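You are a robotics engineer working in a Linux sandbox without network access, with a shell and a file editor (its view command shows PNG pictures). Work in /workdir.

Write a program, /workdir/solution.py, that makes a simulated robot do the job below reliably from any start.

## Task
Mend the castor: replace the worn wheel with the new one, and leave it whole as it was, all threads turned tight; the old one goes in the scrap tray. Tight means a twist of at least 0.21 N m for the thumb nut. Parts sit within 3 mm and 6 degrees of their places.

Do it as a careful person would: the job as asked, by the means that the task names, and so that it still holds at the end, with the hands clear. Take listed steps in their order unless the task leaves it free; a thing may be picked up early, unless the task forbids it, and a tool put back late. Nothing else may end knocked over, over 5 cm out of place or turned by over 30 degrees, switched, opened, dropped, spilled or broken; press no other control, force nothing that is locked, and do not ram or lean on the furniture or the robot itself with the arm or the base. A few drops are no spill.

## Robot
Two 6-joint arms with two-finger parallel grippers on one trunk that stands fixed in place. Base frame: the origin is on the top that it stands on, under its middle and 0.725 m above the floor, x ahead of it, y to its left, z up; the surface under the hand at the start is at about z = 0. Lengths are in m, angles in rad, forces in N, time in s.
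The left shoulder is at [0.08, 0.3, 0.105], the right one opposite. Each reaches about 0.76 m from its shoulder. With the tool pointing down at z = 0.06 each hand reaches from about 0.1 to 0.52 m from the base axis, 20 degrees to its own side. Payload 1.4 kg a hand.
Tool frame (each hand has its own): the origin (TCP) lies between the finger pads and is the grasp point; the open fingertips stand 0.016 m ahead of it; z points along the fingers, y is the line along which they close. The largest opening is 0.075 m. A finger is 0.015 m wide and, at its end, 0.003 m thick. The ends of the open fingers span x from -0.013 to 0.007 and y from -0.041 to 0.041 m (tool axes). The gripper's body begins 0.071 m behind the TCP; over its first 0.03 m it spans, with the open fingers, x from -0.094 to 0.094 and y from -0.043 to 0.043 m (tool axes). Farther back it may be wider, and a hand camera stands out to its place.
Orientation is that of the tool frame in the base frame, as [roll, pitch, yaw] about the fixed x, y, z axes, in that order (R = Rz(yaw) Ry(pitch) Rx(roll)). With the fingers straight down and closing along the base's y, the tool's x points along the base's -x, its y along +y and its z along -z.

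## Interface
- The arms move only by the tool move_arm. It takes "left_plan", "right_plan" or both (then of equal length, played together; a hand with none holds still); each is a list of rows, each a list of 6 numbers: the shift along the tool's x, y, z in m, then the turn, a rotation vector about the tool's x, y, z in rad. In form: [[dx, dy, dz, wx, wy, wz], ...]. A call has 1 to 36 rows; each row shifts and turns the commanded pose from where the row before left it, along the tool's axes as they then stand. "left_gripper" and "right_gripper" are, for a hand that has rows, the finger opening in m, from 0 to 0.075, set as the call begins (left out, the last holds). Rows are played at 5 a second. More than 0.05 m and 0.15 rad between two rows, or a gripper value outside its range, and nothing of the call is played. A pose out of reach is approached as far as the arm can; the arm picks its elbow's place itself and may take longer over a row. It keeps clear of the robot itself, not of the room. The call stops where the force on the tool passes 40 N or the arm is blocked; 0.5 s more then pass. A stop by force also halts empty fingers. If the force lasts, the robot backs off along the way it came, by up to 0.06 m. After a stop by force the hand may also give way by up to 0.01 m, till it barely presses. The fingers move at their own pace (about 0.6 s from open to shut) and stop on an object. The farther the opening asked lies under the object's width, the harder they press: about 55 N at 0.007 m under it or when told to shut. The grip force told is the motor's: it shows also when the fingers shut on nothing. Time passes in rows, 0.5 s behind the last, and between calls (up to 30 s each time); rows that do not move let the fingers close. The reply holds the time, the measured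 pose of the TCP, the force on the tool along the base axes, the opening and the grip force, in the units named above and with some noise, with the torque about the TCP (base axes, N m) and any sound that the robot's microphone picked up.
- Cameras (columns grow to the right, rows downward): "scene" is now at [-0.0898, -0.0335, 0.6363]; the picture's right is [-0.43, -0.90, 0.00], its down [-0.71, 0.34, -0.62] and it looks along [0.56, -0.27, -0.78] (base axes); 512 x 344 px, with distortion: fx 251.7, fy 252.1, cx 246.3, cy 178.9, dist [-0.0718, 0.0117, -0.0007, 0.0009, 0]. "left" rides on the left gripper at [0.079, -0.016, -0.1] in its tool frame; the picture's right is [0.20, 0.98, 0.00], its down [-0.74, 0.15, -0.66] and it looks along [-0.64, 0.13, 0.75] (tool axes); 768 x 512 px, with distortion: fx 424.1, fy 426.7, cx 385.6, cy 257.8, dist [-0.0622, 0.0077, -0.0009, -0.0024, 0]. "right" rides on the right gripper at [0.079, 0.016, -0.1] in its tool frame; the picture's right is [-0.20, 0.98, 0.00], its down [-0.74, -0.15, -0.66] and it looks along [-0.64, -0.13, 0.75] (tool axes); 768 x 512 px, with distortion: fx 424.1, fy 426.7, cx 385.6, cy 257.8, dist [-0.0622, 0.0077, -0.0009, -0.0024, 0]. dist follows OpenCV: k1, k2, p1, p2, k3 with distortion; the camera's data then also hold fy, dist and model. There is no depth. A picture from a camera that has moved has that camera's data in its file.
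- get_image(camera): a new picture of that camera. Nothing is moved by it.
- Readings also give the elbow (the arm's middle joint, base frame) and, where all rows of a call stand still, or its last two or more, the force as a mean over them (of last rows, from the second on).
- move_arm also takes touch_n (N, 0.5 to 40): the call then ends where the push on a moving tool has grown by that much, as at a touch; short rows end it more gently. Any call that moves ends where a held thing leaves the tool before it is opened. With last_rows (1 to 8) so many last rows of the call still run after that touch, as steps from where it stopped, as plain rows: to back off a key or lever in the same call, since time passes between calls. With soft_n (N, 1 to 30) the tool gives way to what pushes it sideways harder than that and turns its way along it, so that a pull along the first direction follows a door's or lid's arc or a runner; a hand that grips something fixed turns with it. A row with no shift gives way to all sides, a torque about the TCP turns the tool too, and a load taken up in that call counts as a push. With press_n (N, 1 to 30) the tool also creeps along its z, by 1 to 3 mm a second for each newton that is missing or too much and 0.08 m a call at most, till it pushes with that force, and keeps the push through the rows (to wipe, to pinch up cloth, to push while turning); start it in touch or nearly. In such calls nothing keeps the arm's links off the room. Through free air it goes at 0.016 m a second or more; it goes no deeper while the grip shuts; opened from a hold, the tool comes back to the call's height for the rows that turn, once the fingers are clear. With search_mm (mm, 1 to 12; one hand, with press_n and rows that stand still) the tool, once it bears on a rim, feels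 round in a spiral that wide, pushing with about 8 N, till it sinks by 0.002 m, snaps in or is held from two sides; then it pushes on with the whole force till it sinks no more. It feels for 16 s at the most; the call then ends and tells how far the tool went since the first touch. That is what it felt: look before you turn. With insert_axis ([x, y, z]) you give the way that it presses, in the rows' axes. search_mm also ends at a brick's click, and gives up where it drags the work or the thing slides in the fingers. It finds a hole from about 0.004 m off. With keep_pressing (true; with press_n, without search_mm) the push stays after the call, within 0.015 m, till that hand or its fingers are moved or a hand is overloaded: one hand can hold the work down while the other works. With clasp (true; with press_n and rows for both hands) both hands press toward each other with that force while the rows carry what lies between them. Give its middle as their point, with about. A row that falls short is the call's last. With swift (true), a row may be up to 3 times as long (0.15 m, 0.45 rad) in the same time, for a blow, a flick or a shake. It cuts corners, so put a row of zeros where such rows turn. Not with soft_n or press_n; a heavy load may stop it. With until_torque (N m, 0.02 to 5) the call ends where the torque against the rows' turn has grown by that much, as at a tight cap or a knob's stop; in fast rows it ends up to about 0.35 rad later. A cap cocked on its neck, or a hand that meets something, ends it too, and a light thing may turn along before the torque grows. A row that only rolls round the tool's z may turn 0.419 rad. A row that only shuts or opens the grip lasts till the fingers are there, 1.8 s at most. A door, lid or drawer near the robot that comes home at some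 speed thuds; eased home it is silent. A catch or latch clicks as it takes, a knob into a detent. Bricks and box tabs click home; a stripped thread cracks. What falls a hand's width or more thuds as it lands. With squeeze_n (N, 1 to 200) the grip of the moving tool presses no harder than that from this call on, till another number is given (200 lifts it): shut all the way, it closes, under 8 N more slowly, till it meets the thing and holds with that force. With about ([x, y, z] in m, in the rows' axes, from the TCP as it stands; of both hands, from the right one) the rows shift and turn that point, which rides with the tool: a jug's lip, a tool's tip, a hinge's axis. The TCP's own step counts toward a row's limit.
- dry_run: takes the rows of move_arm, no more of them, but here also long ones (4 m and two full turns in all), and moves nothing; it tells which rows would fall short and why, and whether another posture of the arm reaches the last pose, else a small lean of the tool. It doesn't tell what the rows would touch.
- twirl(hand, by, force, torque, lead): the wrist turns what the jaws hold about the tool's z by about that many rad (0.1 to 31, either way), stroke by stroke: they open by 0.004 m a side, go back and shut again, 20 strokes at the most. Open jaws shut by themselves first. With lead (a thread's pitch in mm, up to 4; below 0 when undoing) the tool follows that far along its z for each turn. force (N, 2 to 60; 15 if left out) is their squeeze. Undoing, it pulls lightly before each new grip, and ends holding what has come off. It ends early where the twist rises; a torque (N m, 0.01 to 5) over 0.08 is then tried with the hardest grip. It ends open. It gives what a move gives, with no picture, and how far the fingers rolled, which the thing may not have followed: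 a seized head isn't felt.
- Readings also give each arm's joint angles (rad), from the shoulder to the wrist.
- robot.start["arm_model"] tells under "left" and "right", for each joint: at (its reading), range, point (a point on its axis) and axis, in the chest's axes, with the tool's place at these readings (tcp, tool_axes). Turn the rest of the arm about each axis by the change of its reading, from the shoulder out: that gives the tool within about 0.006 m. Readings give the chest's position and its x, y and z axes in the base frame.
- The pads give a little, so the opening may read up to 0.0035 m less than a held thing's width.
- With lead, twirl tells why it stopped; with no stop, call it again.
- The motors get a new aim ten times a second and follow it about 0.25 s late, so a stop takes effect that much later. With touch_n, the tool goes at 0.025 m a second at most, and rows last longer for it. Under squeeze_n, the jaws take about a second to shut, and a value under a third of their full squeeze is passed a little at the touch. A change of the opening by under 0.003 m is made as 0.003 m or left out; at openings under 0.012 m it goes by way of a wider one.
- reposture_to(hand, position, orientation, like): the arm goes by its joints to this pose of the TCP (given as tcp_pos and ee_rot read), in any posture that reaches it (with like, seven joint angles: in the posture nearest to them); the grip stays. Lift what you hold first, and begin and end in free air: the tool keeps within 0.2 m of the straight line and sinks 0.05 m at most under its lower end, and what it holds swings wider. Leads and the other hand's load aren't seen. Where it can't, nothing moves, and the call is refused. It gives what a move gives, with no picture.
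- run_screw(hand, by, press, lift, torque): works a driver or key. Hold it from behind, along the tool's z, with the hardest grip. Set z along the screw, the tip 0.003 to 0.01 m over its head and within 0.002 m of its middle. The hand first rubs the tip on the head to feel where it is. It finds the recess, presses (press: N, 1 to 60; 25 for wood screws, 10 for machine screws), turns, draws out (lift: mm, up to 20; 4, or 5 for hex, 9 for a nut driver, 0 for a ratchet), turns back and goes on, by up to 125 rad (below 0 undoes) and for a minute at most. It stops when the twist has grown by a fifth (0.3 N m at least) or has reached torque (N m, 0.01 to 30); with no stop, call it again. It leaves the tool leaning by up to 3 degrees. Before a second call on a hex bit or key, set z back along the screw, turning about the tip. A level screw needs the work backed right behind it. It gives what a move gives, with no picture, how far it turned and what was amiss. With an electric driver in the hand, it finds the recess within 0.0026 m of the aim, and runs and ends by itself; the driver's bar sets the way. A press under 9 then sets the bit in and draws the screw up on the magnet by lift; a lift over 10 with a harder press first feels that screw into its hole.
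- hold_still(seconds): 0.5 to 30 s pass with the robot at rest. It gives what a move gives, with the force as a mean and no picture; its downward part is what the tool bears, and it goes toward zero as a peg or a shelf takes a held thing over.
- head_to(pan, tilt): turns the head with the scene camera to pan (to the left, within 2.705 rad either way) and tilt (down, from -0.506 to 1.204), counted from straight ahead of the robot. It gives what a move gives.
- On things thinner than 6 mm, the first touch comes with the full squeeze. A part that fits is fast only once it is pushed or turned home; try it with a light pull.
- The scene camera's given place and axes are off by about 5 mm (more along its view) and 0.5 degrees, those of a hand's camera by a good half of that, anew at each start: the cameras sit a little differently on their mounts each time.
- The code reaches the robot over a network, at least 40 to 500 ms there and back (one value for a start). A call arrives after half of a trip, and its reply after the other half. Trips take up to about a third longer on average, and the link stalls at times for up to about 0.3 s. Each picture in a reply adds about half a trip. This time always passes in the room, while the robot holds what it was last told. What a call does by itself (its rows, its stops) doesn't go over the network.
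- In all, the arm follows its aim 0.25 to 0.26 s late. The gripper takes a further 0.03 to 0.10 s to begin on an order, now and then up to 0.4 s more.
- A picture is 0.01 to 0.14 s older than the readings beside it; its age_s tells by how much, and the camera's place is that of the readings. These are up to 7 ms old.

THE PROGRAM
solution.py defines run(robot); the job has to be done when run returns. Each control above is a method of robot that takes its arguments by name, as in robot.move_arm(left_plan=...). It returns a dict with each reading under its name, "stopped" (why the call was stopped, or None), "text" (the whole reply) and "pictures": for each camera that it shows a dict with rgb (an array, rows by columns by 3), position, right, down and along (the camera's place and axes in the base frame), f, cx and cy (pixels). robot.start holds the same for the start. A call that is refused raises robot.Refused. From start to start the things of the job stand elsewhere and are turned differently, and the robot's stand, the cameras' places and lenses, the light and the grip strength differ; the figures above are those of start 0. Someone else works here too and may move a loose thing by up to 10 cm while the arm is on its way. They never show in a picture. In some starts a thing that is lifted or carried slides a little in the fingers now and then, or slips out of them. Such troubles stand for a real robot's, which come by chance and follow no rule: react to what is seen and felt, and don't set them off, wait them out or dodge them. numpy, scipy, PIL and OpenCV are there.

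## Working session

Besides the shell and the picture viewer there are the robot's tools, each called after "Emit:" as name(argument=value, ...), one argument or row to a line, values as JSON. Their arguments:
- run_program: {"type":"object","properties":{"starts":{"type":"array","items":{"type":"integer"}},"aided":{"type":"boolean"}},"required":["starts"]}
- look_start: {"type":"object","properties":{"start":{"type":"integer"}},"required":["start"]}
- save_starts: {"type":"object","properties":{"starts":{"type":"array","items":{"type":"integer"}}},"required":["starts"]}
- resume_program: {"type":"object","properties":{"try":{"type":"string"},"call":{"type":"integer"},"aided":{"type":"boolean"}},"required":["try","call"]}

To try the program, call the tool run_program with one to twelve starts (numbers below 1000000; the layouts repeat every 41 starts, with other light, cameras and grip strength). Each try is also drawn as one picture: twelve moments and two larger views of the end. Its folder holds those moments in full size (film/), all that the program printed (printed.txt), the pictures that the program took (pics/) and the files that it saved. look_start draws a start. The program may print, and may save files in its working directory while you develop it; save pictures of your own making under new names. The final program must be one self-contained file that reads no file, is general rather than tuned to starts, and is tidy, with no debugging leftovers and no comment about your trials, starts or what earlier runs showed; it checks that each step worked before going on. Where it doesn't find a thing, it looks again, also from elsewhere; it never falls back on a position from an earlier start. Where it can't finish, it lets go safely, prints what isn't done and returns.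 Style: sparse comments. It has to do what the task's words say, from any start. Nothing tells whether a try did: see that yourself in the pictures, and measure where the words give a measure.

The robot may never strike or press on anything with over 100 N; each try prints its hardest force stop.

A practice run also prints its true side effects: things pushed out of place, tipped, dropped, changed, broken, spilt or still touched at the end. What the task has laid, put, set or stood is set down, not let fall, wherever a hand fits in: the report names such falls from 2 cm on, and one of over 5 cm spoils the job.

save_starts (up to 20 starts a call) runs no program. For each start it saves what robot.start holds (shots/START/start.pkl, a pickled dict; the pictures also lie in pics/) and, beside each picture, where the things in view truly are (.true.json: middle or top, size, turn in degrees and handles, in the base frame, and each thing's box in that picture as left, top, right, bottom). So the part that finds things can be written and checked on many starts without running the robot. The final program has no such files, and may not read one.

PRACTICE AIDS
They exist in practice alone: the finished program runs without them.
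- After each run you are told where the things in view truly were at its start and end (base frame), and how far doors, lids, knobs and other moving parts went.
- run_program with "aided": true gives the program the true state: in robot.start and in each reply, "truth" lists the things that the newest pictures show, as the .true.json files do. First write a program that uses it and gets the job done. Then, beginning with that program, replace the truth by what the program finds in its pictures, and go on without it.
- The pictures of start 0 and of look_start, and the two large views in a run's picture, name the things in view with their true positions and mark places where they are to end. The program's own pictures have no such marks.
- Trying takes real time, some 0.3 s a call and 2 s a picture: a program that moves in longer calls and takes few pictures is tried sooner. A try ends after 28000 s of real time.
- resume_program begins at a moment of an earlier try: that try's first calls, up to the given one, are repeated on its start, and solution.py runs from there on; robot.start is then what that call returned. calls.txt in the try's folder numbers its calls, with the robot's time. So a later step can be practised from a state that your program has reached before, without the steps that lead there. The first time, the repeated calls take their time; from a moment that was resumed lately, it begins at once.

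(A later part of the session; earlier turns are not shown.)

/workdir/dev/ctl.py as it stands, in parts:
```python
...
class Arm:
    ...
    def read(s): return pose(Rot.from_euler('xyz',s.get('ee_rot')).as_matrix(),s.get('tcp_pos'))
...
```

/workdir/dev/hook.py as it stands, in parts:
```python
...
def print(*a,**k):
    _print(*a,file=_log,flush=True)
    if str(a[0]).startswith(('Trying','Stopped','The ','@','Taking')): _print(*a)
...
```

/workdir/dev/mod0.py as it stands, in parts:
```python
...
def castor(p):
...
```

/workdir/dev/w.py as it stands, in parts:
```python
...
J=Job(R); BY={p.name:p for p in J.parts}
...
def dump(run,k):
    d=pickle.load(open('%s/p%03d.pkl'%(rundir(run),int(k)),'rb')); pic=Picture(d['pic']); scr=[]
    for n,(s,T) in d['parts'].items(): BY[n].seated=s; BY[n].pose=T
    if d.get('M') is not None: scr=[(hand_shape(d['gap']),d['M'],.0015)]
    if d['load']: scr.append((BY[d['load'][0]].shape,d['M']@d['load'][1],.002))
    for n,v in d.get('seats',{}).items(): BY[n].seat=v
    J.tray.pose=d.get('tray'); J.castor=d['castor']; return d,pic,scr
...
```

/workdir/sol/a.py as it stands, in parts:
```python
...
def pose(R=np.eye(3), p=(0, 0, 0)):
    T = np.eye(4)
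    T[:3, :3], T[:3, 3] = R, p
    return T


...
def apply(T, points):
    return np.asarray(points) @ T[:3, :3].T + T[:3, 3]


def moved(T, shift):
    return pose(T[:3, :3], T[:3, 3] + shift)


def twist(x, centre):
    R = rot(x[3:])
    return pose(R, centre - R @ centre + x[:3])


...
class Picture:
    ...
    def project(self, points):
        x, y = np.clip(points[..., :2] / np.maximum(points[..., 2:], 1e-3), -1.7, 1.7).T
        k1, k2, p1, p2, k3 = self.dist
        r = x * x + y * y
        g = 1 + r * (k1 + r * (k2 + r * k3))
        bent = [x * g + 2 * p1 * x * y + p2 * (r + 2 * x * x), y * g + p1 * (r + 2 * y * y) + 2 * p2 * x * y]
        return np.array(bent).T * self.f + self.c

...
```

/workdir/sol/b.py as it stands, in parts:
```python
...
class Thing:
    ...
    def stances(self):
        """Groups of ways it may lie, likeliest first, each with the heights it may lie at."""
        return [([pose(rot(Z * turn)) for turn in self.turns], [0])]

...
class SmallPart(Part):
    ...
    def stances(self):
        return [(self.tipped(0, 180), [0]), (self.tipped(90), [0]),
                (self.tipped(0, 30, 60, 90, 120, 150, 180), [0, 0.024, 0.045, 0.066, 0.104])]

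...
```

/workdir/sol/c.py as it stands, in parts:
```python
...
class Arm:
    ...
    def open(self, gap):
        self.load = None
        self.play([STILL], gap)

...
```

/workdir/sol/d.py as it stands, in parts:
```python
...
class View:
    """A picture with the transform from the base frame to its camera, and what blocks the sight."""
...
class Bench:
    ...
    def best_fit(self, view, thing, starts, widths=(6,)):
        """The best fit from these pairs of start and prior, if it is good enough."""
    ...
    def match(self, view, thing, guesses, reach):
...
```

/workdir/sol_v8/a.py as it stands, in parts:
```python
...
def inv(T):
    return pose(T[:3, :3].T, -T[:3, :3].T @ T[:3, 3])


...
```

```bash
cd /workdir && grep -vE "SAVED|lower|lift" runs/065_start169/log.txt | awk '/@ DROP/{n=1} n' | cut -c1-150 | grep -vE "^L.*\|" | awk '{ if ($0 ~ /^L/) {printf "%s %s %s | ", $1,$2,substr($0,index($0,"tcp"))} else print }' | cut -c1-200 | head -150
```

```text
@ DROP axle nut install [ 25.9  13.9 133.1]
Trying again: the axle nut slipped out of the fingers.
RECOVER axle nut
     truth thumb nut [  0. -88. 111.] 35.0 0
     truth thumb nut [ 70. 101.  16.] 104.0 0
L80 l tcp [ -3.3  -1.2 179.6] |   proud axle nut None 0.22/24
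L81 l tcp [ -6.   35.6 180.8] |   loc   axle nut NOT FOUND
  search   axle nut 0.70/104 at [47.3  3.5 86. ] ax [ 0.01  0.   -1.  ] hd 90.0
L82 l tcp [ 11.6  28.1 181.2] |   loc   axle nut 0.73/117 at [46.8  4.  86.3] ax [ 0.   -0.01 -1.  ] hd 90.0
     truth thumb nut [  0. -88. 111.] 35.0 0
     truth thumb nut [46.  5. 80.] 67.0 180
PARK [ 20.7 205.5  27.1] yaw 58.7
PLAN axle nut left lean RIGHTING 39.0 roll -179.7 left 107.3 at [46.8  4.  86.3] yaw 36.4
L83 l tcp [ 39.6   2.8 111.6] |   loc   axle nut NOT FOUND
  search   axle nut NOT FOUND
L84 l tcp [ 10.4  29.3 179.8] |   loc   axle nut 0.73/115 at [47.   4.  86.1] ax [ 0.01 -0.01 -1.  ] hd 90.0
PARK [ 20.7 205.5  27. ] yaw 58.7
PLAN axle nut left lean RIGHTING 39.0 roll -180.0 left 107.0 at [47.   4.  86.1] yaw -83.6
L85 l tcp [ 51.4   7.7 114.3] |   loc   axle nut 0.76/100 at [46.7  4.4 87.3] ax [-0.01 -0.01 -1.  ] hd 90.0
L86 l tcp [48.1  8.9 97.4] |   loc   axle nut 0.69/93 at [46.8  4.3 87.2] ax [ 0.   -0.01 -1.  ] hd 88.3
L87 l tcp [50.1  9.6 90.4] |   loc   axle nut 0.79/94 at [46.8  4.9 87.3] ax [-0.01 -0.01 -1.  ] hd 86.8
  picked gap 28.9 off [-2.6 -1.3  5.7]
PARK [ 20.7 205.5  27.1] yaw 58.7
L90 l tcp [ 21.6 200.   70.1] |   loc   axle nut 0.84/118 at [  7.5 182.6  22.3] ax [-0.01 -0.01 -1.  ] hd 90.0
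PARK [ 20.7 205.5  26.9] yaw 58.7
PLAN axle nut left lean RIGHTING 39.0 roll 179.2 left 106.2 at [  7.5 182.6  22.3] yaw 7.5
L91 l tcp [ -1.4 180.2  50.6] |   loc   axle nut 0.60/87 at [ 10.7 184.1  22.4] ax [ 0.  0. -1.] hd 89.9
L92 l tcp [  3.6 182.7  31.9] |   loc   axle nut 0.59/85 at [ 11.1 184.   21.8] ax [ 0.  0. -1.] hd 89.4
L93 l tcp [  3.7 184.5  24.7] |   loc   axle nut 0.73/88 at [ 10.3 184.1  22.1] ax [ 0.    0.01 -1.  ] hd 89.4
  picked gap 28.6 off [-3.2  0.3  5.8]
PARK [ 20.7 205.5  27. ] yaw 58.7
Trying again: the axle nut slipped out of the fingers.
RECOVER axle nut
     truth thumb nut [  0. -88. 111.] 35.0 0
     truth thumb nut [  9. 186.  16.] -100.0 180
L95 l tcp [ -5.5   5.2 181.8] |   proud axle nut None 0.20/22
L96 l tcp [-19.5 187.7 179.4] |   loc   axle nut NOT FOUND
  search   axle nut 0.38/66 at [-4.2 46.4 85.2] ax [ 0.8  -0.21  0.56] hd 164.6
L97 l tcp [-33.4  69.4 181.4] |   loc   axle nut 0.37/51 at [-4.3 45.6 87.9] ax [ 0.84 -0.16  0.52] hd 167.2
L98 l tcp [  2.4 151.9 179.8] |   search   axle nut 0.38/33 at [15.1 38.7 91.8] ax [-0.84  0.21 -0.5 ] hd -15.2
L99 l tcp [-17.4  59.2 182.3] |   loc   axle nut 0.44/48 at [ 4.4 36.  85.9] ax [-0.89  0.24 -0.38] hd -15.7
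L100 l tcp [ -1.2 271.3 179.2] |   search   axle nut 0.53/43 at [145.8 284.8  20.3] ax [0.74 0.06 0.67] hd 175.5
L101 l tcp [ 93.5 276.6 179.4] |   loc   axle nut 0.38/54 at [143.5 284.   19.3] ax [0.85 0.07 0.53] hd 177.2
L102 l tcp [-107.2  126.7  179.9] |   search   axle nut 0.37/70 at [-9.5 40.1 94.1] ax [ 0.81  0.33 -0.48] hd 200.9
L103 l tcp [-36.2  60.9 178.1] |   loc   axle nut 0.35/54 at [ 5.8 23.2 84.2] ax [0.4  0.73 0.56] hd 239.0
L104 l tcp [-100.7  293.6  179.8] |   search   axle nut NOT FOUND
   seek cut short
     truth thumb nut [  0. -88. 111.] 35.0 0
     truth thumb nut [-189.  197.   14.] 137.0 90
L105 l tcp [  4.9  27.7 177.6] |   search   axle nut 0.45/84 at [  30.8 -295.8   64.7] ax [ 0.32 -0.83 -0.46] hd 114.5
L106 r tcp [  -3.7 -302.   175.5] |   loc   axle nut 0.39/55 at [  18.1 -302.    62.1] ax [-0.47 -0.64 -0.61] hd 53.7
L107 l tcp [-145.4   27.1  179.4] |   search   axle nut 0.36/50 at [ 1.6 21.2 75.7] ax [-0.09  0.48  0.87] hd -87.3
L108 l tcp [-28.3  46.4 182.5] |   loc   axle nut 0.50/61 at [-4.7 31.9 85.2] ax [ 0.84 -0.25  0.48] hd 163.2
L109 l tcp [  2.7 150.5 179.5] |   search   axle nut 0.48/65 at [14.7 39.6 93.1] ax [-0.84  0.21 -0.5 ] hd -15.1
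L110 l tcp [-19.7  60.7 182.3] |   loc   axle nut 0.43/35 at [ 7.5 36.7 94.6] ax [-0.84  0.22 -0.5 ] hd -15.6
L111 r tcp [   0.8 -168.4  175.2] |   search   axle nut 0.36/47 at [ -4.6 -99.7 106.4] ax [-0.03  0.42  0.91] hd -89.3
L112 r tcp [ -31.  -128.6  174.7] |   loc   axle nut 0.37/64 at [ -14.1 -114.6  116.6] ax [0.   0.91 0.42] hd 269.8
L113 r tcp [-145.4 -168.3  175. ] |   search   axle nut 0.51/63 at [-39.6  -9.2  91.1] ax [-0.22  0.75 -0.62] hd -79.8
   seek cut short
Taking the new wheel off again: the axle nut was not found.
STEP 0 remove cap t1322 real 2109 cpu 408
     truth yellow axle cap [ -2. 120.  17.] -41.0 0
STEP 1 remove axle nut t1322 real 2109 cpu 408
     truth thumb nut [  0. -88. 111.] 35.0 0
     truth thumb nut [-189.  197.   14.] 137.0 90
STEP 2 remove rear nut t1322 real 2109 cpu 408
L114 r tcp [ -3.1 -88.6 145.9] | L115 r tcp [ -2.2 -87.8 127.6] |    pull 1.0 [ -0.4  -7.9 -13.2]
   pull 4.4 [-1.1 -3.4 -2.7]
PARK [  87.  -200.4    8.6] yaw 30.0
PLAN rear nut right lean 9.0 at [ -0.4 -88.  111.2] yaw 0.0
L116 r tcp [ -2.8 -88.5 150.2] | L117 r tcp [ -2.5 -88.5 136.1] |   picked gap 28.6 off [ 3.   0.3 20.7]
PARK [  87.  -200.4    8.6] yaw 30.0
L120 r tcp [  85.5 -199.    47.8] |   loc   rear nut 0.72/86 at [  88.4 -200.     7.9] ax [0.   0.01 1.  ] hd 59.4
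     truth thumb nut [  89. -201.   16.] 141.0 0
     truth thumb nut [-189.  196.   14.] 137.0 90
STEP 3 remove side plate t1487 real 2266 cpu 413
PARK [ 88.6 119.6   8.6] yaw -60.0
PLAN side plate left lean 9.0 at [ -0.2 -44.   94. ] yaw -43.0
L121 l tcp [ -0.3 -38.7 130.9] | L122 l tcp [  0.2 -40.1 118.4] |   picked gap 33.2 off [ 0.6  0.1 18.1]
PARK [ 88.6 119.6   8.6] yaw -60.0
L125 l tcp [ 90.  117.6  49.1] |   loc   side plate 0.70/78 at [ 89.5 115.8   8.6] ax [-0.01 -0.01  1.  ] hd -75.7
     truth side plate [ 88. 120.  14.] -75.0 0
STEP 4 remove spacer t1526 real 2315 cpu 416
PARK [-146.     0.7    0. ] yaw 0.0
PLAN spacer left lean 6.0 at [ 0.  0. 81.] yaw 0.0
L126 l tcp [  0.8   2.6 119.3] | L127 l tcp [ -1.    1.9 104.7] |   picked gap 21.1 off [ 1.1 -0.8 18.3]
PARK [-146.     0.7    0. ] yaw 0.0
L130 l tcp [-144.8    2.1   37.9] |   loc   spacer 0.76/79 at [-144.6    1.2   -0.5] ax [0.01 0.01 1.  ] hd -66.5
     truth white spacer [-145.    1.    6.] -113.0 0
STEP 5 remove new wheel t1556 real 2352 cpu 419
PARK [ 53.7 339.7   8.6] yaw 0.0
PLAN new wheel left lean 12.0 at [ 0.  0. 37.] yaw 0.0
L131 l tcp [ -1.5   2.9 108.6] | L132 l tcp [-0.8  2.8 93.2] |   picked gap 34.6 off [ 7.7  1.4 46.6]
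Trying again: the new wheel slipped out of the fingers.
RECOVER new wheel
     truth new wheel [ 0. -1. 59.] 17.0 0
     truth worn wheel [   9. -337.   35.] -137.0 0
L134 l tcp [ -5.1   3.8 181.1] |   proud new wheel 0.1 0.89/394
     truth new wheel [ 0. -1. 59.] 19.0 0
     truth worn wheel [   9. -337.   35.] -137.0 0
PARK [ 53.7 339.7   8.6] yaw 0.0
PLAN new wheel left lean 12.0 at [ 0.   0.  37.1] yaw 0.0
L135 l tcp [ -3.9   3.1 110.9] | L136 l tcp [-3.1  2.4 92.1] |   picked gap 34.3 off [ 6.7  0.1 47.5]
PARK [ 53.7 339.7   8.6] yaw 0.0
L139 l tcp [ 51.  338.5  78.9] |   loc   new wheel 0.81/333 at [ 52.3 339.9   9.7] ax [ 0.01 -0.02  1.  ] hd 22.1
     truth new wheel [ 52. 338.  31.] 83.0 0
     truth worn wheel [   9. -337.   35.] -137.0 0
STEP 6 gather spacer t1607 real 2406 cpu 425
STEP 7 gather rear nut t1607 real 2406 cpu 425
     truth thumb nut [  89. -201.   16.] 141.0 0
     truth thumb nut [-189.  196.   14.] 137.0 90
STEP 8 gather axle nut t1607 real 2406 cpu 425
L140 l tcp [  3.1  24.3 181. ] |   search   axle nut 0.61/68 at [  85.9 -197.    39.2] ax [-0.52  0.83 -0.19] hd -59.4
L141 r tcp [  41.9 -213.7  176.3] |   loc   axle nut NOT FOUND
L142 l tcp [-147.5   28.1  179.6] |   search   axle nut 0.47/31 at [ 6. 15. 22.] ax [-0.6  -0.67  0.44] hd 49.2
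L143 l tcp [-29.7  42.1 181. ] |   loc   axle nut NOT FOUND
L144 l tcp [  0.7 146.9 181.6] |   search   axle nut 0.37/69 at [-11.5  21.4  68.3] ax [ 0.05  0.13 -0.99] hd 89.7
L145 l tcp [-42.5  45.1 182.5] |   loc   axle nut 0.44/75 at [-16.2  12.8  69. ] ax [ 0.09  0.19 -0.98] hd 89.3
L146 r tcp [   5.5 -165.1  175.6] |   search   axle nut 0.36/38 at [  98.9 -269.1   23. ] ax [-1.    0.02 -0.08] hd -1.0
L147 r tcp [  60.5 -280.   174.7] |   loc   axle nut 0.35/40 at [  85.1 -270.7   26. ] ax [-0.91 -0.01 -0.41] hd -3.0
L148 r tcp [-145.9 -164.5  175.8] |   search   axle nut 0.56/51 at [  66.9 -268.4   34.5] ax [0.68 0.04 0.73] hd 190.1
   seek cut short
Trying again: the axle nut was not found.
RECOVER axle nut
     truth thumb nut [  89. -201.   16.] 141.0 0
     truth thumb nut [-189.  196.   14.] 137.0 90
L149 r tcp [-14.  -16.8 174.4] |   proud axle nut None 0.17/17
L150 l tcp [  0.6  31.4 179.3] |   search   axle nut 0.64/80 at [  85.1 -196.3   13.4] ax [-0.01  0.02  1.  ] hd 96.8
L151 r tcp [  47.8 -213.9  178.7] |   loc   axle nut 0.72/86 at [  86.4 -202.4   12.7] ax [-0.02  0.01  1.  ] hd 99.6
     truth thumb nut [  89. -201.   16.] 141.0 0
     truth thumb nut [-189.  196.   14.] 137.0 90
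     truth thumb nut [  89. -201.   16.] 141.0 0
     truth thumb nut [-189.  196.   14.] 137.0 90
STEP 9 gather cap t1792 real 2650 cpu 556
     truth yellow axle cap [ -2. 119.  17.] -41.0 0
STEP 10 install new wheel t1792 real 2650 cpu 556
PLAN new wheel left lean 12.0 at [ 52.3 339.9   9.7] yaw 0.0
L152 l tcp [ 49.4 337.5  81.8] |   loc   new wheel 0.85/352 at [ 52.8 339.3   9.4] ax [ 0.01 -0.01  1.  ] hd 26.4
L153 l tcp [ 50.6 337.2  65.9] |   loc   new wheel 0.82/337 at [ 52.6 338.9   9.5] ax [ 0.01 -0.01  1.  ] hd 30.5
L154 l tcp [ 50.8 337.7  57.1] |   loc   new wheel 0.84/338 at [ 52.9 340.2   8.9] ax [ 0.   -0.01  1.  ] hd 26.7
  picked gap 34.3 off [ 8.   0.  48.2]
L160 l tcp [ -3.4   2.4 109.7] |   proud new wheel 0.0 0.89/335
     truth new wheel [ 0. -1. 59.] 18.0 0
     truth worn wheel [   9. -337.   35.] -137.0 0
STEP 11 install spacer t1868 real 2737 cpu 567
PLAN spacer left lean 6.0 at [-144.6    1.2   -0.5] yaw 0.0
L161 l tcp [-145.5    3.2   39.1] |   loc   spacer 0.70/76 at [-144.3    1.4   -0.8] ax [0.01 0.01 1.  ] hd -66.5
L162 l tcp [-145.     2.9   25.3] |   loc   spacer 0.70/71 at [-144.2    0.8   -0.6] ax [0.01 0.01 1.  ] hd -67.6
L163 l tcp [-144.3    3.1   19. ] |   loc   spacer 0.67/69 at [-144.     0.8    0.1] ax [0.01 0.   1.  ] hd -67.8
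  picked gap 21.1 off [-0.7  0.  17.9]
```

```bash
cd /workdir && grep -vE "SAVED" runs/065_start164/log.txt | awk '/STEP 15/{n++} n>=2' | cut -c1-175 | head -60; grep -vE "SAVED" runs/065_start164/log.txt | awk '/STEP 9/{n++} n==2' | cut -c1-175 | head -30
```

```text
STEP 15 install cap t2428 real 3451 cpu 494
PARK [-58.4  98.6  11.5] yaw 90.4
PLAN cap left lean RIGHTING -34.0 roll -91.5 left -18.5 at [ -0.3 187.4  19.5] yaw -90.3
L189 l t2440 sc 0.98/37 inn [0. 0. 0.] 0.0 tcp [-10.  177.9  58.7]
  loc   cap 0.92/45 at [  3.7 188.4  21.6] ax [-0.68 -0.74 -0.05] hd 47.5
L190 l t2444 sc 0.98/23 inn [0. 0. 0.] 0.0 tcp [ -5.9 179.4  36.6]
  loc   cap 0.89/43 at [  4.  187.6  20.4] ax [-0.68 -0.73 -0.02] hd 47.0
L191 l t2446 sc 0.98/20 inn [0. 0. 0.] 0.0 tcp [ -5.7 178.7  30.1]
  loc   cap 0.82/40 at [  3.9 187.4  20.1] ax [-0.68 -0.74 -0.03] hd 47.1
  picked gap 16.8 off [ 4.   2.6 14.8]
L192 l t2451 sc 0.98/18 inn [0. 0. 0.] 0.0 tcp [ -6.  180.7  30. ] | cap 0.58/20 off [ 4.8  0.  15.2] at [  2.6 189.9  20.2] tilt [-39.2 -41.7]
  lift None -> [  1.8 190.1  36.8] F [ 0.  -2.3 -2.5]
PARK [-58.3  98.6  11.4] yaw 90.4
L193 l t2464 sc 0.69/109 inn [-0.1 -0.4 -2.4] 0.7 tcp [-64.2  95.8  41.5] | cap 0.88/31 off [ 4.9  0.  15.3] at [-59.1  98.7  26.6] tilt [15.1  9.6]
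  lower False -> [-57.6  98.9  13.6] F [-1.4 -3.7  9.7]
  lift None -> [-64.3  97.5  55.1] F [ 0.   0.4 -2.4]
L194 l t2473 sc 0.78/161 inn [ 1.4 -0.3 -1.6] 0.2 tcp [-62.9  97.3  53.5]
  loc   cap 0.98/31 at [-59.   97.7  11.8] ax [-0.02 -0.01  1.  ] hd 30.9
PLAN cap right lean 6.0 at [-59.   97.7  11.8] yaw 0.0
L195 r t2485 sc 0.87/159 inn [-0.2 -0.5 -1.2] 0.3 tcp [-61.5  95.3  54.1]
  loc   cap 1.09/43 at [-60.6  96.9  12.9] ax [-0.02 -0.02  1.  ] hd 31.4
L196 r t2488 sc 0.83/127 inn [ 0.3 -0.5 -0.1] 0.1 tcp [-61.1  93.7  36.8]
  loc   cap 1.08/43 at [-60.3  96.9  12.7] ax [-0.02 -0.02  1.  ] hd 31.3
L197 r t2491 sc 0.82/106 inn [ 0.2  0.  -0.4] 0.1 tcp [-60.5  95.7  30.2]
  loc   cap 1.08/43 at [-60.4  96.8  12.7] ax [-0.02 -0.02  1.  ] hd 31.9
  picked gap 17.2 off [ 1.4 -0.9 17.4]
L198 r t2496 sc 0.82/107 inn [ 0.6 -0.3  0.1] 0.1 tcp [-61.1  96.3  30.2] | cap 0.90/21 off [ 1.5  0.  17.4] at [-60.6  96.9  12.7] tilt [-1.  -1.1]
  lift None -> [-60.2  96.2  30.7] F [ 0.9  0.  -2.7]
L199 r t2502 sc 0.75/483 inn [-0.2  0.7  0.7] 0.3 tcp [ -0.8  -0.8 160.2] | cap 0.91/22 off [ 1.6 -0.1 17.5] at [ -0.5  -0.7 142.7] tilt [0.3 0.5]
  lower True -> [  0.   -0.8 131.2] F [3.7 1.8 3.6]
L200 r t2508 sc 0.74/465 inn [-0.5  0.3  0.2] 0.1 tcp [ -0.8  -0.6 149. ] | cap 0.84/20 off [ 1.6  0.  17.5] at [ -0.4  -0.4 131.4] tilt [-0.1  0.1]
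  lower False -> [ -0.7   0.4 130.3] F [3.1 1.7 9.1]
  lift None -> [ -0.3   0.5 141.1] F [-1.6 -1.4 -2.9]
  lower True -> [  0.4  -0.4 136.5] F [-2.3 -1.6 -1.3]
  lower False -> [  0.6  -0.4 130. ] F [ 2.7  2.5 10.8]
  lift None -> [  1.9   0.1 141.9] F [-2.9 -1.5 -2.1]
  lower True -> [  0.7   0.4 136.7] F [0.7 0.6 2.2]
  lower False -> [  0.5   0.8 130.1] F [ 2.4  2.3 10.6]
  lift None -> [  1.5   0.5 141.7] F [-4.1 -2.6 -3.4]
  lower True -> [ -0.8  -1.8 135.8] F [1.6 0.9 1.8]
  lower False -> [  0.1  -1.2 129.8] F [ 2.8  1.5 14.4]
  lift None -> [  0.5  -1.2 140.6] F [-1.2 -0.3 -1.9]
  lower True -> [ -0.5  -1.  136.9] F [-1.2 -0.6 -0.7]
  lower False -> [ -0.7  -0.7 130.2] F [ 3.1  1.6 10. ]
  lift None -> [ -0.4  -0.2 142.4] F [ 0.3 -1.1 -0.3]
  lower True -> [  2.3   0.2 137.5] F [-1.  -0.1  0.7]
L201 r t2545 sc 0.75/456 inn [-0.3  0.2  0.3] 0.1 tcp [  1.7   0.2 155.4] | cap 0.92/22 off [ 1.5  0.  17.5] at [  2.1   0.4 137.9] tilt [-0.2  0.1]
  lower False -> [  1.2   0.  130.4] F [ 2.8  2.3 10.3]
  lift None -> [  1.    0.1 141.9] F [-4.7 -2.7 -2.7]
  lower True -> [ -0.2   1.8 138. ] F [ 0.5 -0.3  1.6]
  lower False -> [ -0.7   2.3 130.4] F [ 2.1  1.3 12. ]
  lift None -> [ -0.1   2.8 142.2] F [-2.2 -2.3 -2.6]
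  lower True -> [ -2.   -0.1 136.2] F [-1.5  0.8 -0.3]
  lower False -> [ -2.   -0.6 130.3] F [ 1.3  3.1 11.2]
  lift None -> [ -1.   -0.1 141.6] F [-3.6 -1.9 -3.2]
  lower True -> [  2.   -1.8 136.3] F [-0.3  0.7  0.9]
  lower False -> [  1.2  -1.  130.5] F [ 2.4  1.6 11.1]
  lift None -> [  2.4  -0.8 141.5] F [-2.6 -1.9 -2.5]
  lower True -> [ -1.3   1.  136.6] F [-0.3  0.3  1.5]
  lower False -> [ -2.    0.8 130.6] F [3.2 2.1 9.2]
STEP 9 gather cap t1809 real 2652 cpu 417
L138 r t1816 sc 0.76/289 inn [ 0.2  0.3 -0.1] 0.2 tcp [  5.1 -22.4 178.8]
  search   cap 0.81/58 at [-15.6  28.   36.3] ax [ 0.    0.01 -1.  ] hd 90.0
L139 r t1834 sc 0.75/367 inn [-0.9  0.2 -0.3] 0.2 tcp [-45.4   1.6 178.6]
  loc   cap 0.90/60 at [-16.3  28.1  36.3] ax [-0.01  0.01 -1.  ] hd 90.0
PARK none
PARK none
PARK [  2.2 185.   22.7] yaw 88.8
PLAN cap left lean RIGHTING 32.9 roll 179.5 left 112.5 at [-16.3  28.1  36.3] yaw -0.6
L140 l t1858 sc 0.63/220 inn [ 1.2 -0.2 -0.3] 0.5 tcp [-20.8  33.8  64.6]
  loc   cap 0.75/50 at [-17.7  31.   37.6] ax [ 0.01 -0.01 -1.  ] hd 96.5
L141 l t1863 sc 0.66/195 inn [0.  0.2 0.3] 0.3 tcp [-21.2  36.7  45.8]
  loc   cap 0.78/43 at [-15.6  28.6  36.1] ax [ 0.01 -0.02 -1.  ] hd 96.5
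L142 l t1867 sc 0.63/177 inn [0.1 0.1 1.3] 0.1 tcp [-19.9  35.1  40.7]
  loc   cap 0.71/39 at [-13.7  26.3  35.1] ax [ 0.03 -0.04 -1.  ] hd 96.5
  picked gap 17.0 off [-1.  -0.5  7.7]
L143 l t1873 sc 0.58/152 inn [-0.3 -0.7  0.2] 0.2 tcp [-16.2  30.3  41.1] | cap 0.61/25 off [-1.2  0.3  7.9] at [-13.2  25.8  35.2] tilt [-2.1  3.5]
  lift None -> [-15.1  25.3  51.7] F [ 0.   0.2 -3.1]
PARK [  2.3 185.1  21.8] yaw 88.8
L144 l t1884 sc 0.98/28 inn [0. 0. 0.] 0.0 tcp [  3.2 187.7  47.2] | cap 0.59/23 off [-1.2  0.2  7.8] at [  0.7 185.4  40.1] tilt [-37.6 -39.1]
  lower False -> [  1.6 184.4  18.4] F [ 2.4  4.  10.2]
  lift None -> [  1.3 185.3  55.7] F [ 0.2  0.9 -1.7]
L145 l t1898 sc 0.14/4 inn [0. 0. 0.] 0.0 tcp [  1.3 185.3  55.7]
  loc   cap 1.05/51 at [ -0.3 187.4  19.5] ax [-0.68 -0.73 -0.03] hd 47.1
     truth yellow axle cap [  3. 184.  18.] -41.0 86
STEP 10 install new wheel t1898 real 2758 cpu 457
PLAN new wheel right lean 12.0 at [-183.2  198.5    4.8] yaw 30.0
L146 r t1911 sc 0.97/32 inn [0. 0. 0.] 0.0 tcp [-180.9  195.2   75.9]
  loc   new wheel 0.75/308 at [-181.9  197.5    5.3] ax [ 0.01 -0.01  1.  ] hd 127.4
L147 r t1914 sc 0.97/29 inn [0. 0. 0.] 0.0 tcp [-179.1  194.2   59.6]
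```

```bash
cd /workdir && python3 - <<'E'
import sys
sys.argv=sys.argv[:1]
exec(open('/workdir/dev/w.py').read().split("if __name__")[0])
ims=[]
for k in (191,192,193,194,196,198,199,200):
    d,pic,scr=dump('65_164',k); t=[t for t in d['truth'] if 'cap' in t['name']]
    print(k,[(np.round((np.array(x['centre'])-d['castor'][:3,3])*1e3),x.get('tilt'),x.get('yaw')) for x in t])
    c=np.array(t[0]['centre']); u,v=pic.project(apply(d['T'],c)).astype(int)
    im=cv2.copyMakeBorder(pic.rgb[:,:,::-1],60,60,60,60,0)[v:v+120,u:u+120]; ims.append(cv2.resize(im[::-1,::-1],None,fx=3,fy=3))
cv2.imwrite('/workdir/pics/m.png',np.vstack([np.hstack(ims[:4]),np.hstack(ims[4:])]))
E
grep -nE "Trying|truth yellow|loc   cap|picked" runs/065_start164/log.txt | tail -22 | cut -c1-150
```

```text
191 [(array([  3., 177.,  18.]), 86, -41.0)]
192 [(array([  1., 180.,  18.]), 86, -43.0)]
193 [(array([-58.,  91.,  30.]), 159, 100.0)]
194 [(array([-59.,  89.,  17.]), 180, 98.0)]
196 [(array([-59.,  89.,  17.]), 180, 98.0)]
198 [(array([-60.,  89.,  17.]), 179, 98.0)]
199 [(array([ -0.,  -9., 146.]), 178, 78.0)]
200 [(array([ -0.,  -8., 135.]), 178, 78.0)]
605:  loc   cap 0.92/45 at [  3.7 188.4  21.6] ax [-0.68 -0.74 -0.05] hd 47.5
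607:  loc   cap 0.89/43 at [  4.  187.6  20.4] ax [-0.68 -0.73 -0.02] hd 47.0
609:  loc   cap 0.82/40 at [  3.9 187.4  20.1] ax [-0.68 -0.74 -0.03] hd 47.1
610:  picked gap 16.8 off [ 4.   2.6 14.8]
618:  loc   cap 0.98/31 at [-59.   97.7  11.8] ax [-0.02 -0.01  1.  ] hd 30.9
621:  loc   cap 1.09/43 at [-60.6  96.9  12.9] ax [-0.02 -0.02  1.  ] hd 31.4
623:  loc   cap 1.08/43 at [-60.3  96.9  12.7] ax [-0.02 -0.02  1.  ] hd 31.3
625:  loc   cap 1.08/43 at [-60.4  96.8  12.7] ax [-0.02 -0.02  1.  ] hd 31.9
626:  picked gap 17.2 off [ 1.4 -0.9 17.4]
676:Trying again: the cap does not go on.
679:     truth yellow axle cap [  3.   1. 141.] 78.0 179
686:  loc   cap 1.08/43 at [-56.   99.1  13.1] ax [0. 0. 1.] hd 57.8
687:     truth yellow axle cap [-55.  99.  17.] 97.0 180
690:  loc   cap 1.10/43 at [-55.9  99.   13.1] ax [0. 0. 1.] hd 57.8
692:  loc   cap 1.09/42 at [-56.3  98.5  13.9] ax [ 0.01 -0.01  1.  ] hd 63.5
694:  loc   cap 1.08/42 at [-57.2  97.7  15.1] ax [ 0.   -0.01  1.  ] hd 70.5
695:  picked gap 17.0 off [ 1.9  0.3 15.2]
745:Trying again: the cap does not go on.
748:     truth yellow axle cap [ -2.   1. 141.] 78.0 178
755:  loc   cap 1.09/43 at [-55.1 100.5  13.1] ax [0. 0. 1.] hd 27.8
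756:     truth yellow axle cap [-54. 100.  17.] 68.0 180
759:  loc   cap 1.10/44 at [-55.2 100.1  13.5] ax [0. 0. 1.] hd 27.8
```

View /workdir/pics/m.png

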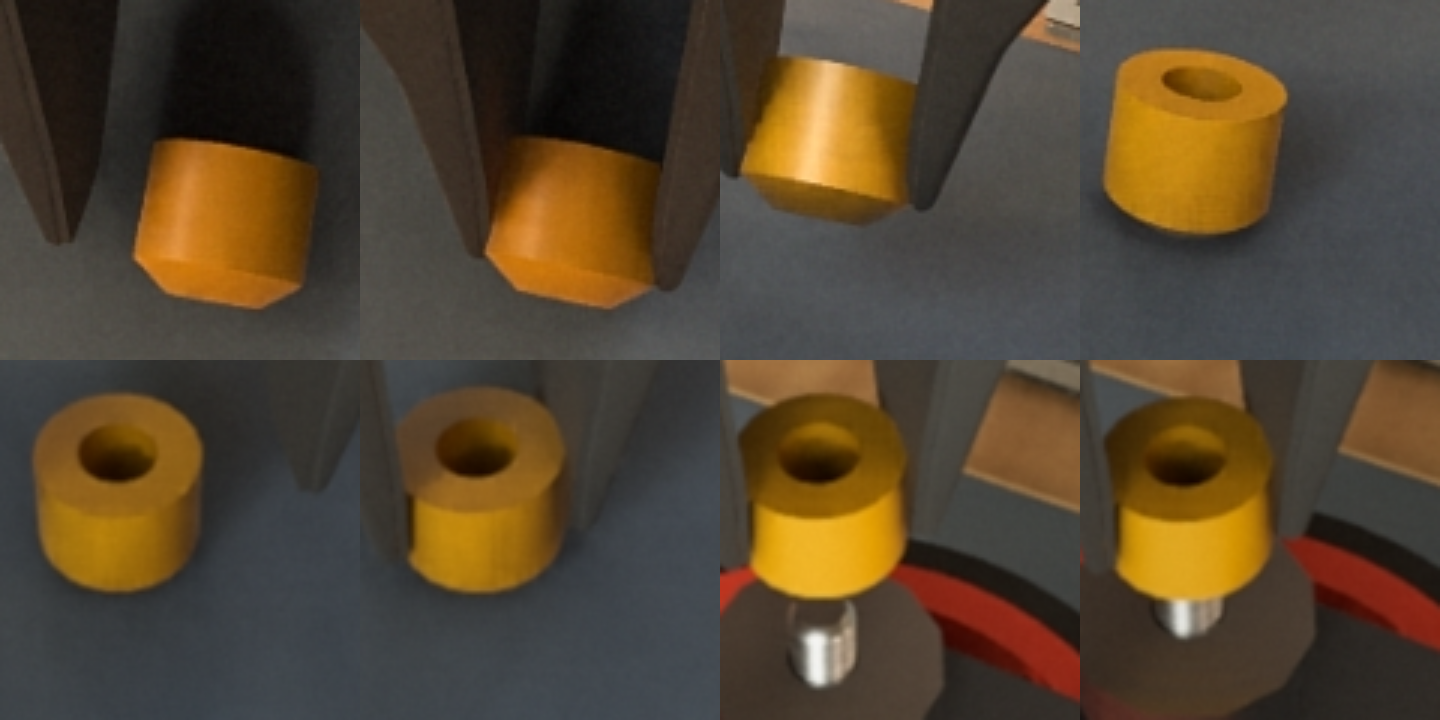

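```bash
cd /workdir && cat > dev/t57.py <<'E'
import sys
args=sys.argv[1:]; sys.argv=sys.argv[:1]
exec(open('/workdir/dev/w.py').read().split("if __name__")[0])
np.set_printoptions(suppress=True,precision=2,linewidth=160)
cap=J.cap
for k in (189,190,191,194,196,197):
    d,pic,scr=dump('65_164',k); v=View(pic,d['T'],scr); P=cap.pose.copy()
    print(k,'prior',(P[:3,3]-J.castor[:3,3])*1e3,P[:3,2])
    flip=P@twist(np.r_[0,0,0,np.pi,0,0],cap.middle)
    for name,S in (('same',P),('flip',flip),('flip-3',moved(flip,-.003*Z))):
        f=J.best_fit(v,cap,[(S,S)],(2.5,6))
        if f: T=inv(v.T)@f.pose; print('   ',name,'hits %.1f score %.2f least %.2f merit %.1f'%(f.hits,f.score,f.least,f.merit),(apply(T,cap.middle)-J.castor[:3,3])*1e3,T[:3,2])
    foot=cap.foot(P)
    for st,_ in cap.stances():
        f=J.match(v,cap,[moved(S,foot) for S in st],40)
        if f: T=inv(v.T)@f.pose; print('    match','hits %.1f score %.2f least %.2f merit %.1f'%(f.hits,f.score,f.least,f.merit),(apply(T,cap.middle)-J.castor[:3,3])*1e3,T[:3,2])
E
python3 dev/t57.py
```

```text
189 prior [ -0.29 187.39  19.51] [-0.68 -0.73 -0.03]
    same hits 45.7 score 0.83 least 0.72 merit 37.7 [ -1.33 182.9   21.27] [-0.68 -0.74 -0.05]
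    flip hits 15.9 score 0.54 least 0.17 merit 8.6 [ -1.34 182.77  20.68] [ 0.67  0.74 -0.01]
    flip-3 hits 14.7 score 0.50 least 0.20 merit 7.4 [ -1.49 182.39  19.14] [ 0.66  0.75 -0.05]
    match hits 27.8 score 0.37 least 0.25 merit 10.4 [  0.39 185.47  17.62] [-0.02 -0.01 -1.  ]
    match hits 40.5 score 0.73 least 0.48 merit 29.5 [  0.14 186.68  19.91] [ 0.73 -0.68  0.06]
    match hits 27.3 score 0.80 least 0.59 merit 21.8 [ -1.26 183.02  21.56] [-0.64 -0.65  0.41]
190 prior [  3.74 188.42  21.62] [-0.68 -0.74 -0.05]
    same hits 43.1 score 0.78 least 0.69 merit 33.6 [ -1.08 182.11  20.26] [-0.68 -0.73 -0.02]
    flip hits 26.5 score 0.90 least 0.76 merit 23.8 [  1.2  184.63  20.67] [0.67 0.73 0.1 ]
    flip-3 hits 26.4 score 0.89 least 0.75 merit 23.5 [  1.41 184.14  16.68] [0.67 0.74 0.1 ]
    match hits 27.5 score 0.37 least 0.32 merit 10.1 [  0.4  185.06  18.51] [-0.07  0.   -1.  ]
    match hits 20.2 score 0.69 least 0.45 merit 13.8 [  0.83 184.09  19.94] [-0.7  -0.71  0.07]
    match hits 22.9 score 0.69 least 0.56 merit 15.7 [ -0.56 182.57  21.57] [-0.64 -0.66  0.39]
191 prior [  4.02 187.61  20.44] [-0.68 -0.73 -0.02]
    same hits 40.9 score 0.74 least 0.62 merit 30.1 [ -1.2  181.93  19.87] [-0.68 -0.74 -0.03]
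    flip hits 27.1 score 0.91 least 0.77 merit 24.8 [  0.99 184.32  20.03] [0.67 0.73 0.1 ]
    flip-3 hits 26.9 score 0.91 least 0.76 merit 24.5 [  0.99 184.24  19.67] [0.67 0.73 0.09]
    match hits 19.7 score 0.48 least 0.35 merit 9.4 [  1.14 184.44  17.15] [-0.01  0.    1.  ]
    match hits 38.3 score 0.69 least 0.47 merit 26.4 [ -0.94 184.46  20.03] [ 0.74 -0.67  0.06]
    match hits 26.7 score 0.79 least 0.63 merit 21.0 [ -0.92 182.31  20.62] [-0.65 -0.65  0.39]
194 prior [-57.59  98.92  11.41] [0.27 0.16 0.95]
    same hits 31.5 score 0.91 least 0.78 merit 28.6 [-59.12  97.58  19.33] [-0.02 -0.01  1.  ]
    flip hits 35.8 score 0.64 least 0.56 merit 23.1 [-58.54  98.03  19.04] [-0.28 -0.23 -0.93]
    flip-3 hits 33.5 score 0.60 least 0.45 merit 20.3 [-58.9   97.74  17.3 ] [-0.3  -0.22 -0.93]
    match hits 55.3 score 0.84 least 0.74 merit 46.6 [-60.8   96.33  17.29] [ 0. -0. -1.]
    match hits 21.6 score 0.60 least 0.41 merit 13.0 [-60.06  94.14  18.36] [ 0.14 -0.98  0.15]
    match hits 55.3 score 0.84 least 0.74 merit 46.6 [-60.8   96.33  17.29] [ 0. -0. -1.]
196 prior [-60.64  96.86  12.93] [-0.02 -0.02  1.  ]
    same hits 43.1 score 0.93 least 0.88 merit 39.8 [-60.41  96.82  20.16] [-0.02 -0.02  1.  ]
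    flip hits 63.8 score 0.82 least 0.73 merit 52.5 [-61.87  95.21  19.39] [ 0.01 -0.   -1.  ]
    flip-3 hits 64.3 score 0.82 least 0.74 merit 52.9 [-60.71  96.46  17.48] [ 0.   -0.01 -1.  ]
    match hits 63.9 score 0.82 least 0.73 merit 52.7 [-61.78  95.31  19.23] [ 0.01 -0.   -1.  ]
    match hits 32.5 score 0.70 least 0.57 merit 22.8 [-62.47  93.96  20.43] [-0.59 -0.8   0.04]
    match hits 63.9 score 0.82 least 0.73 merit 52.7 [-61.78  95.31  19.23] [ 0.01 -0.   -1.  ]
197 prior [-60.27  96.95  12.66] [-0.02 -0.02  1.  ]
    same hits 43.3 score 0.93 least 0.88 merit 40.4 [-60.51  96.69  20.21] [-0.02 -0.02  1.  ]
    flip hits 64.7 score 0.85 least 0.81 merit 54.9 [-61.78  95.31  18.99] [-0. -0. -1.]
    flip-3 hits 66.1 score 0.85 least 0.81 merit 56.2 [-60.68  96.5   17.3 ] [-0.01 -0.01 -1.  ]
    match hits 64.9 score 0.85 least 0.80 merit 55.2 [-61.78  95.32  18.98] [-0. -0. -1.]
    match hits 32.6 score 0.70 least 0.53 merit 22.9 [-62.81  93.62  20.5 ] [-0.61 -0.8  -0.02]
    match hits 64.9 score 0.85 least 0.80 merit 55.2 [-61.78  95.32  18.98] [-0. -0. -1.]
```

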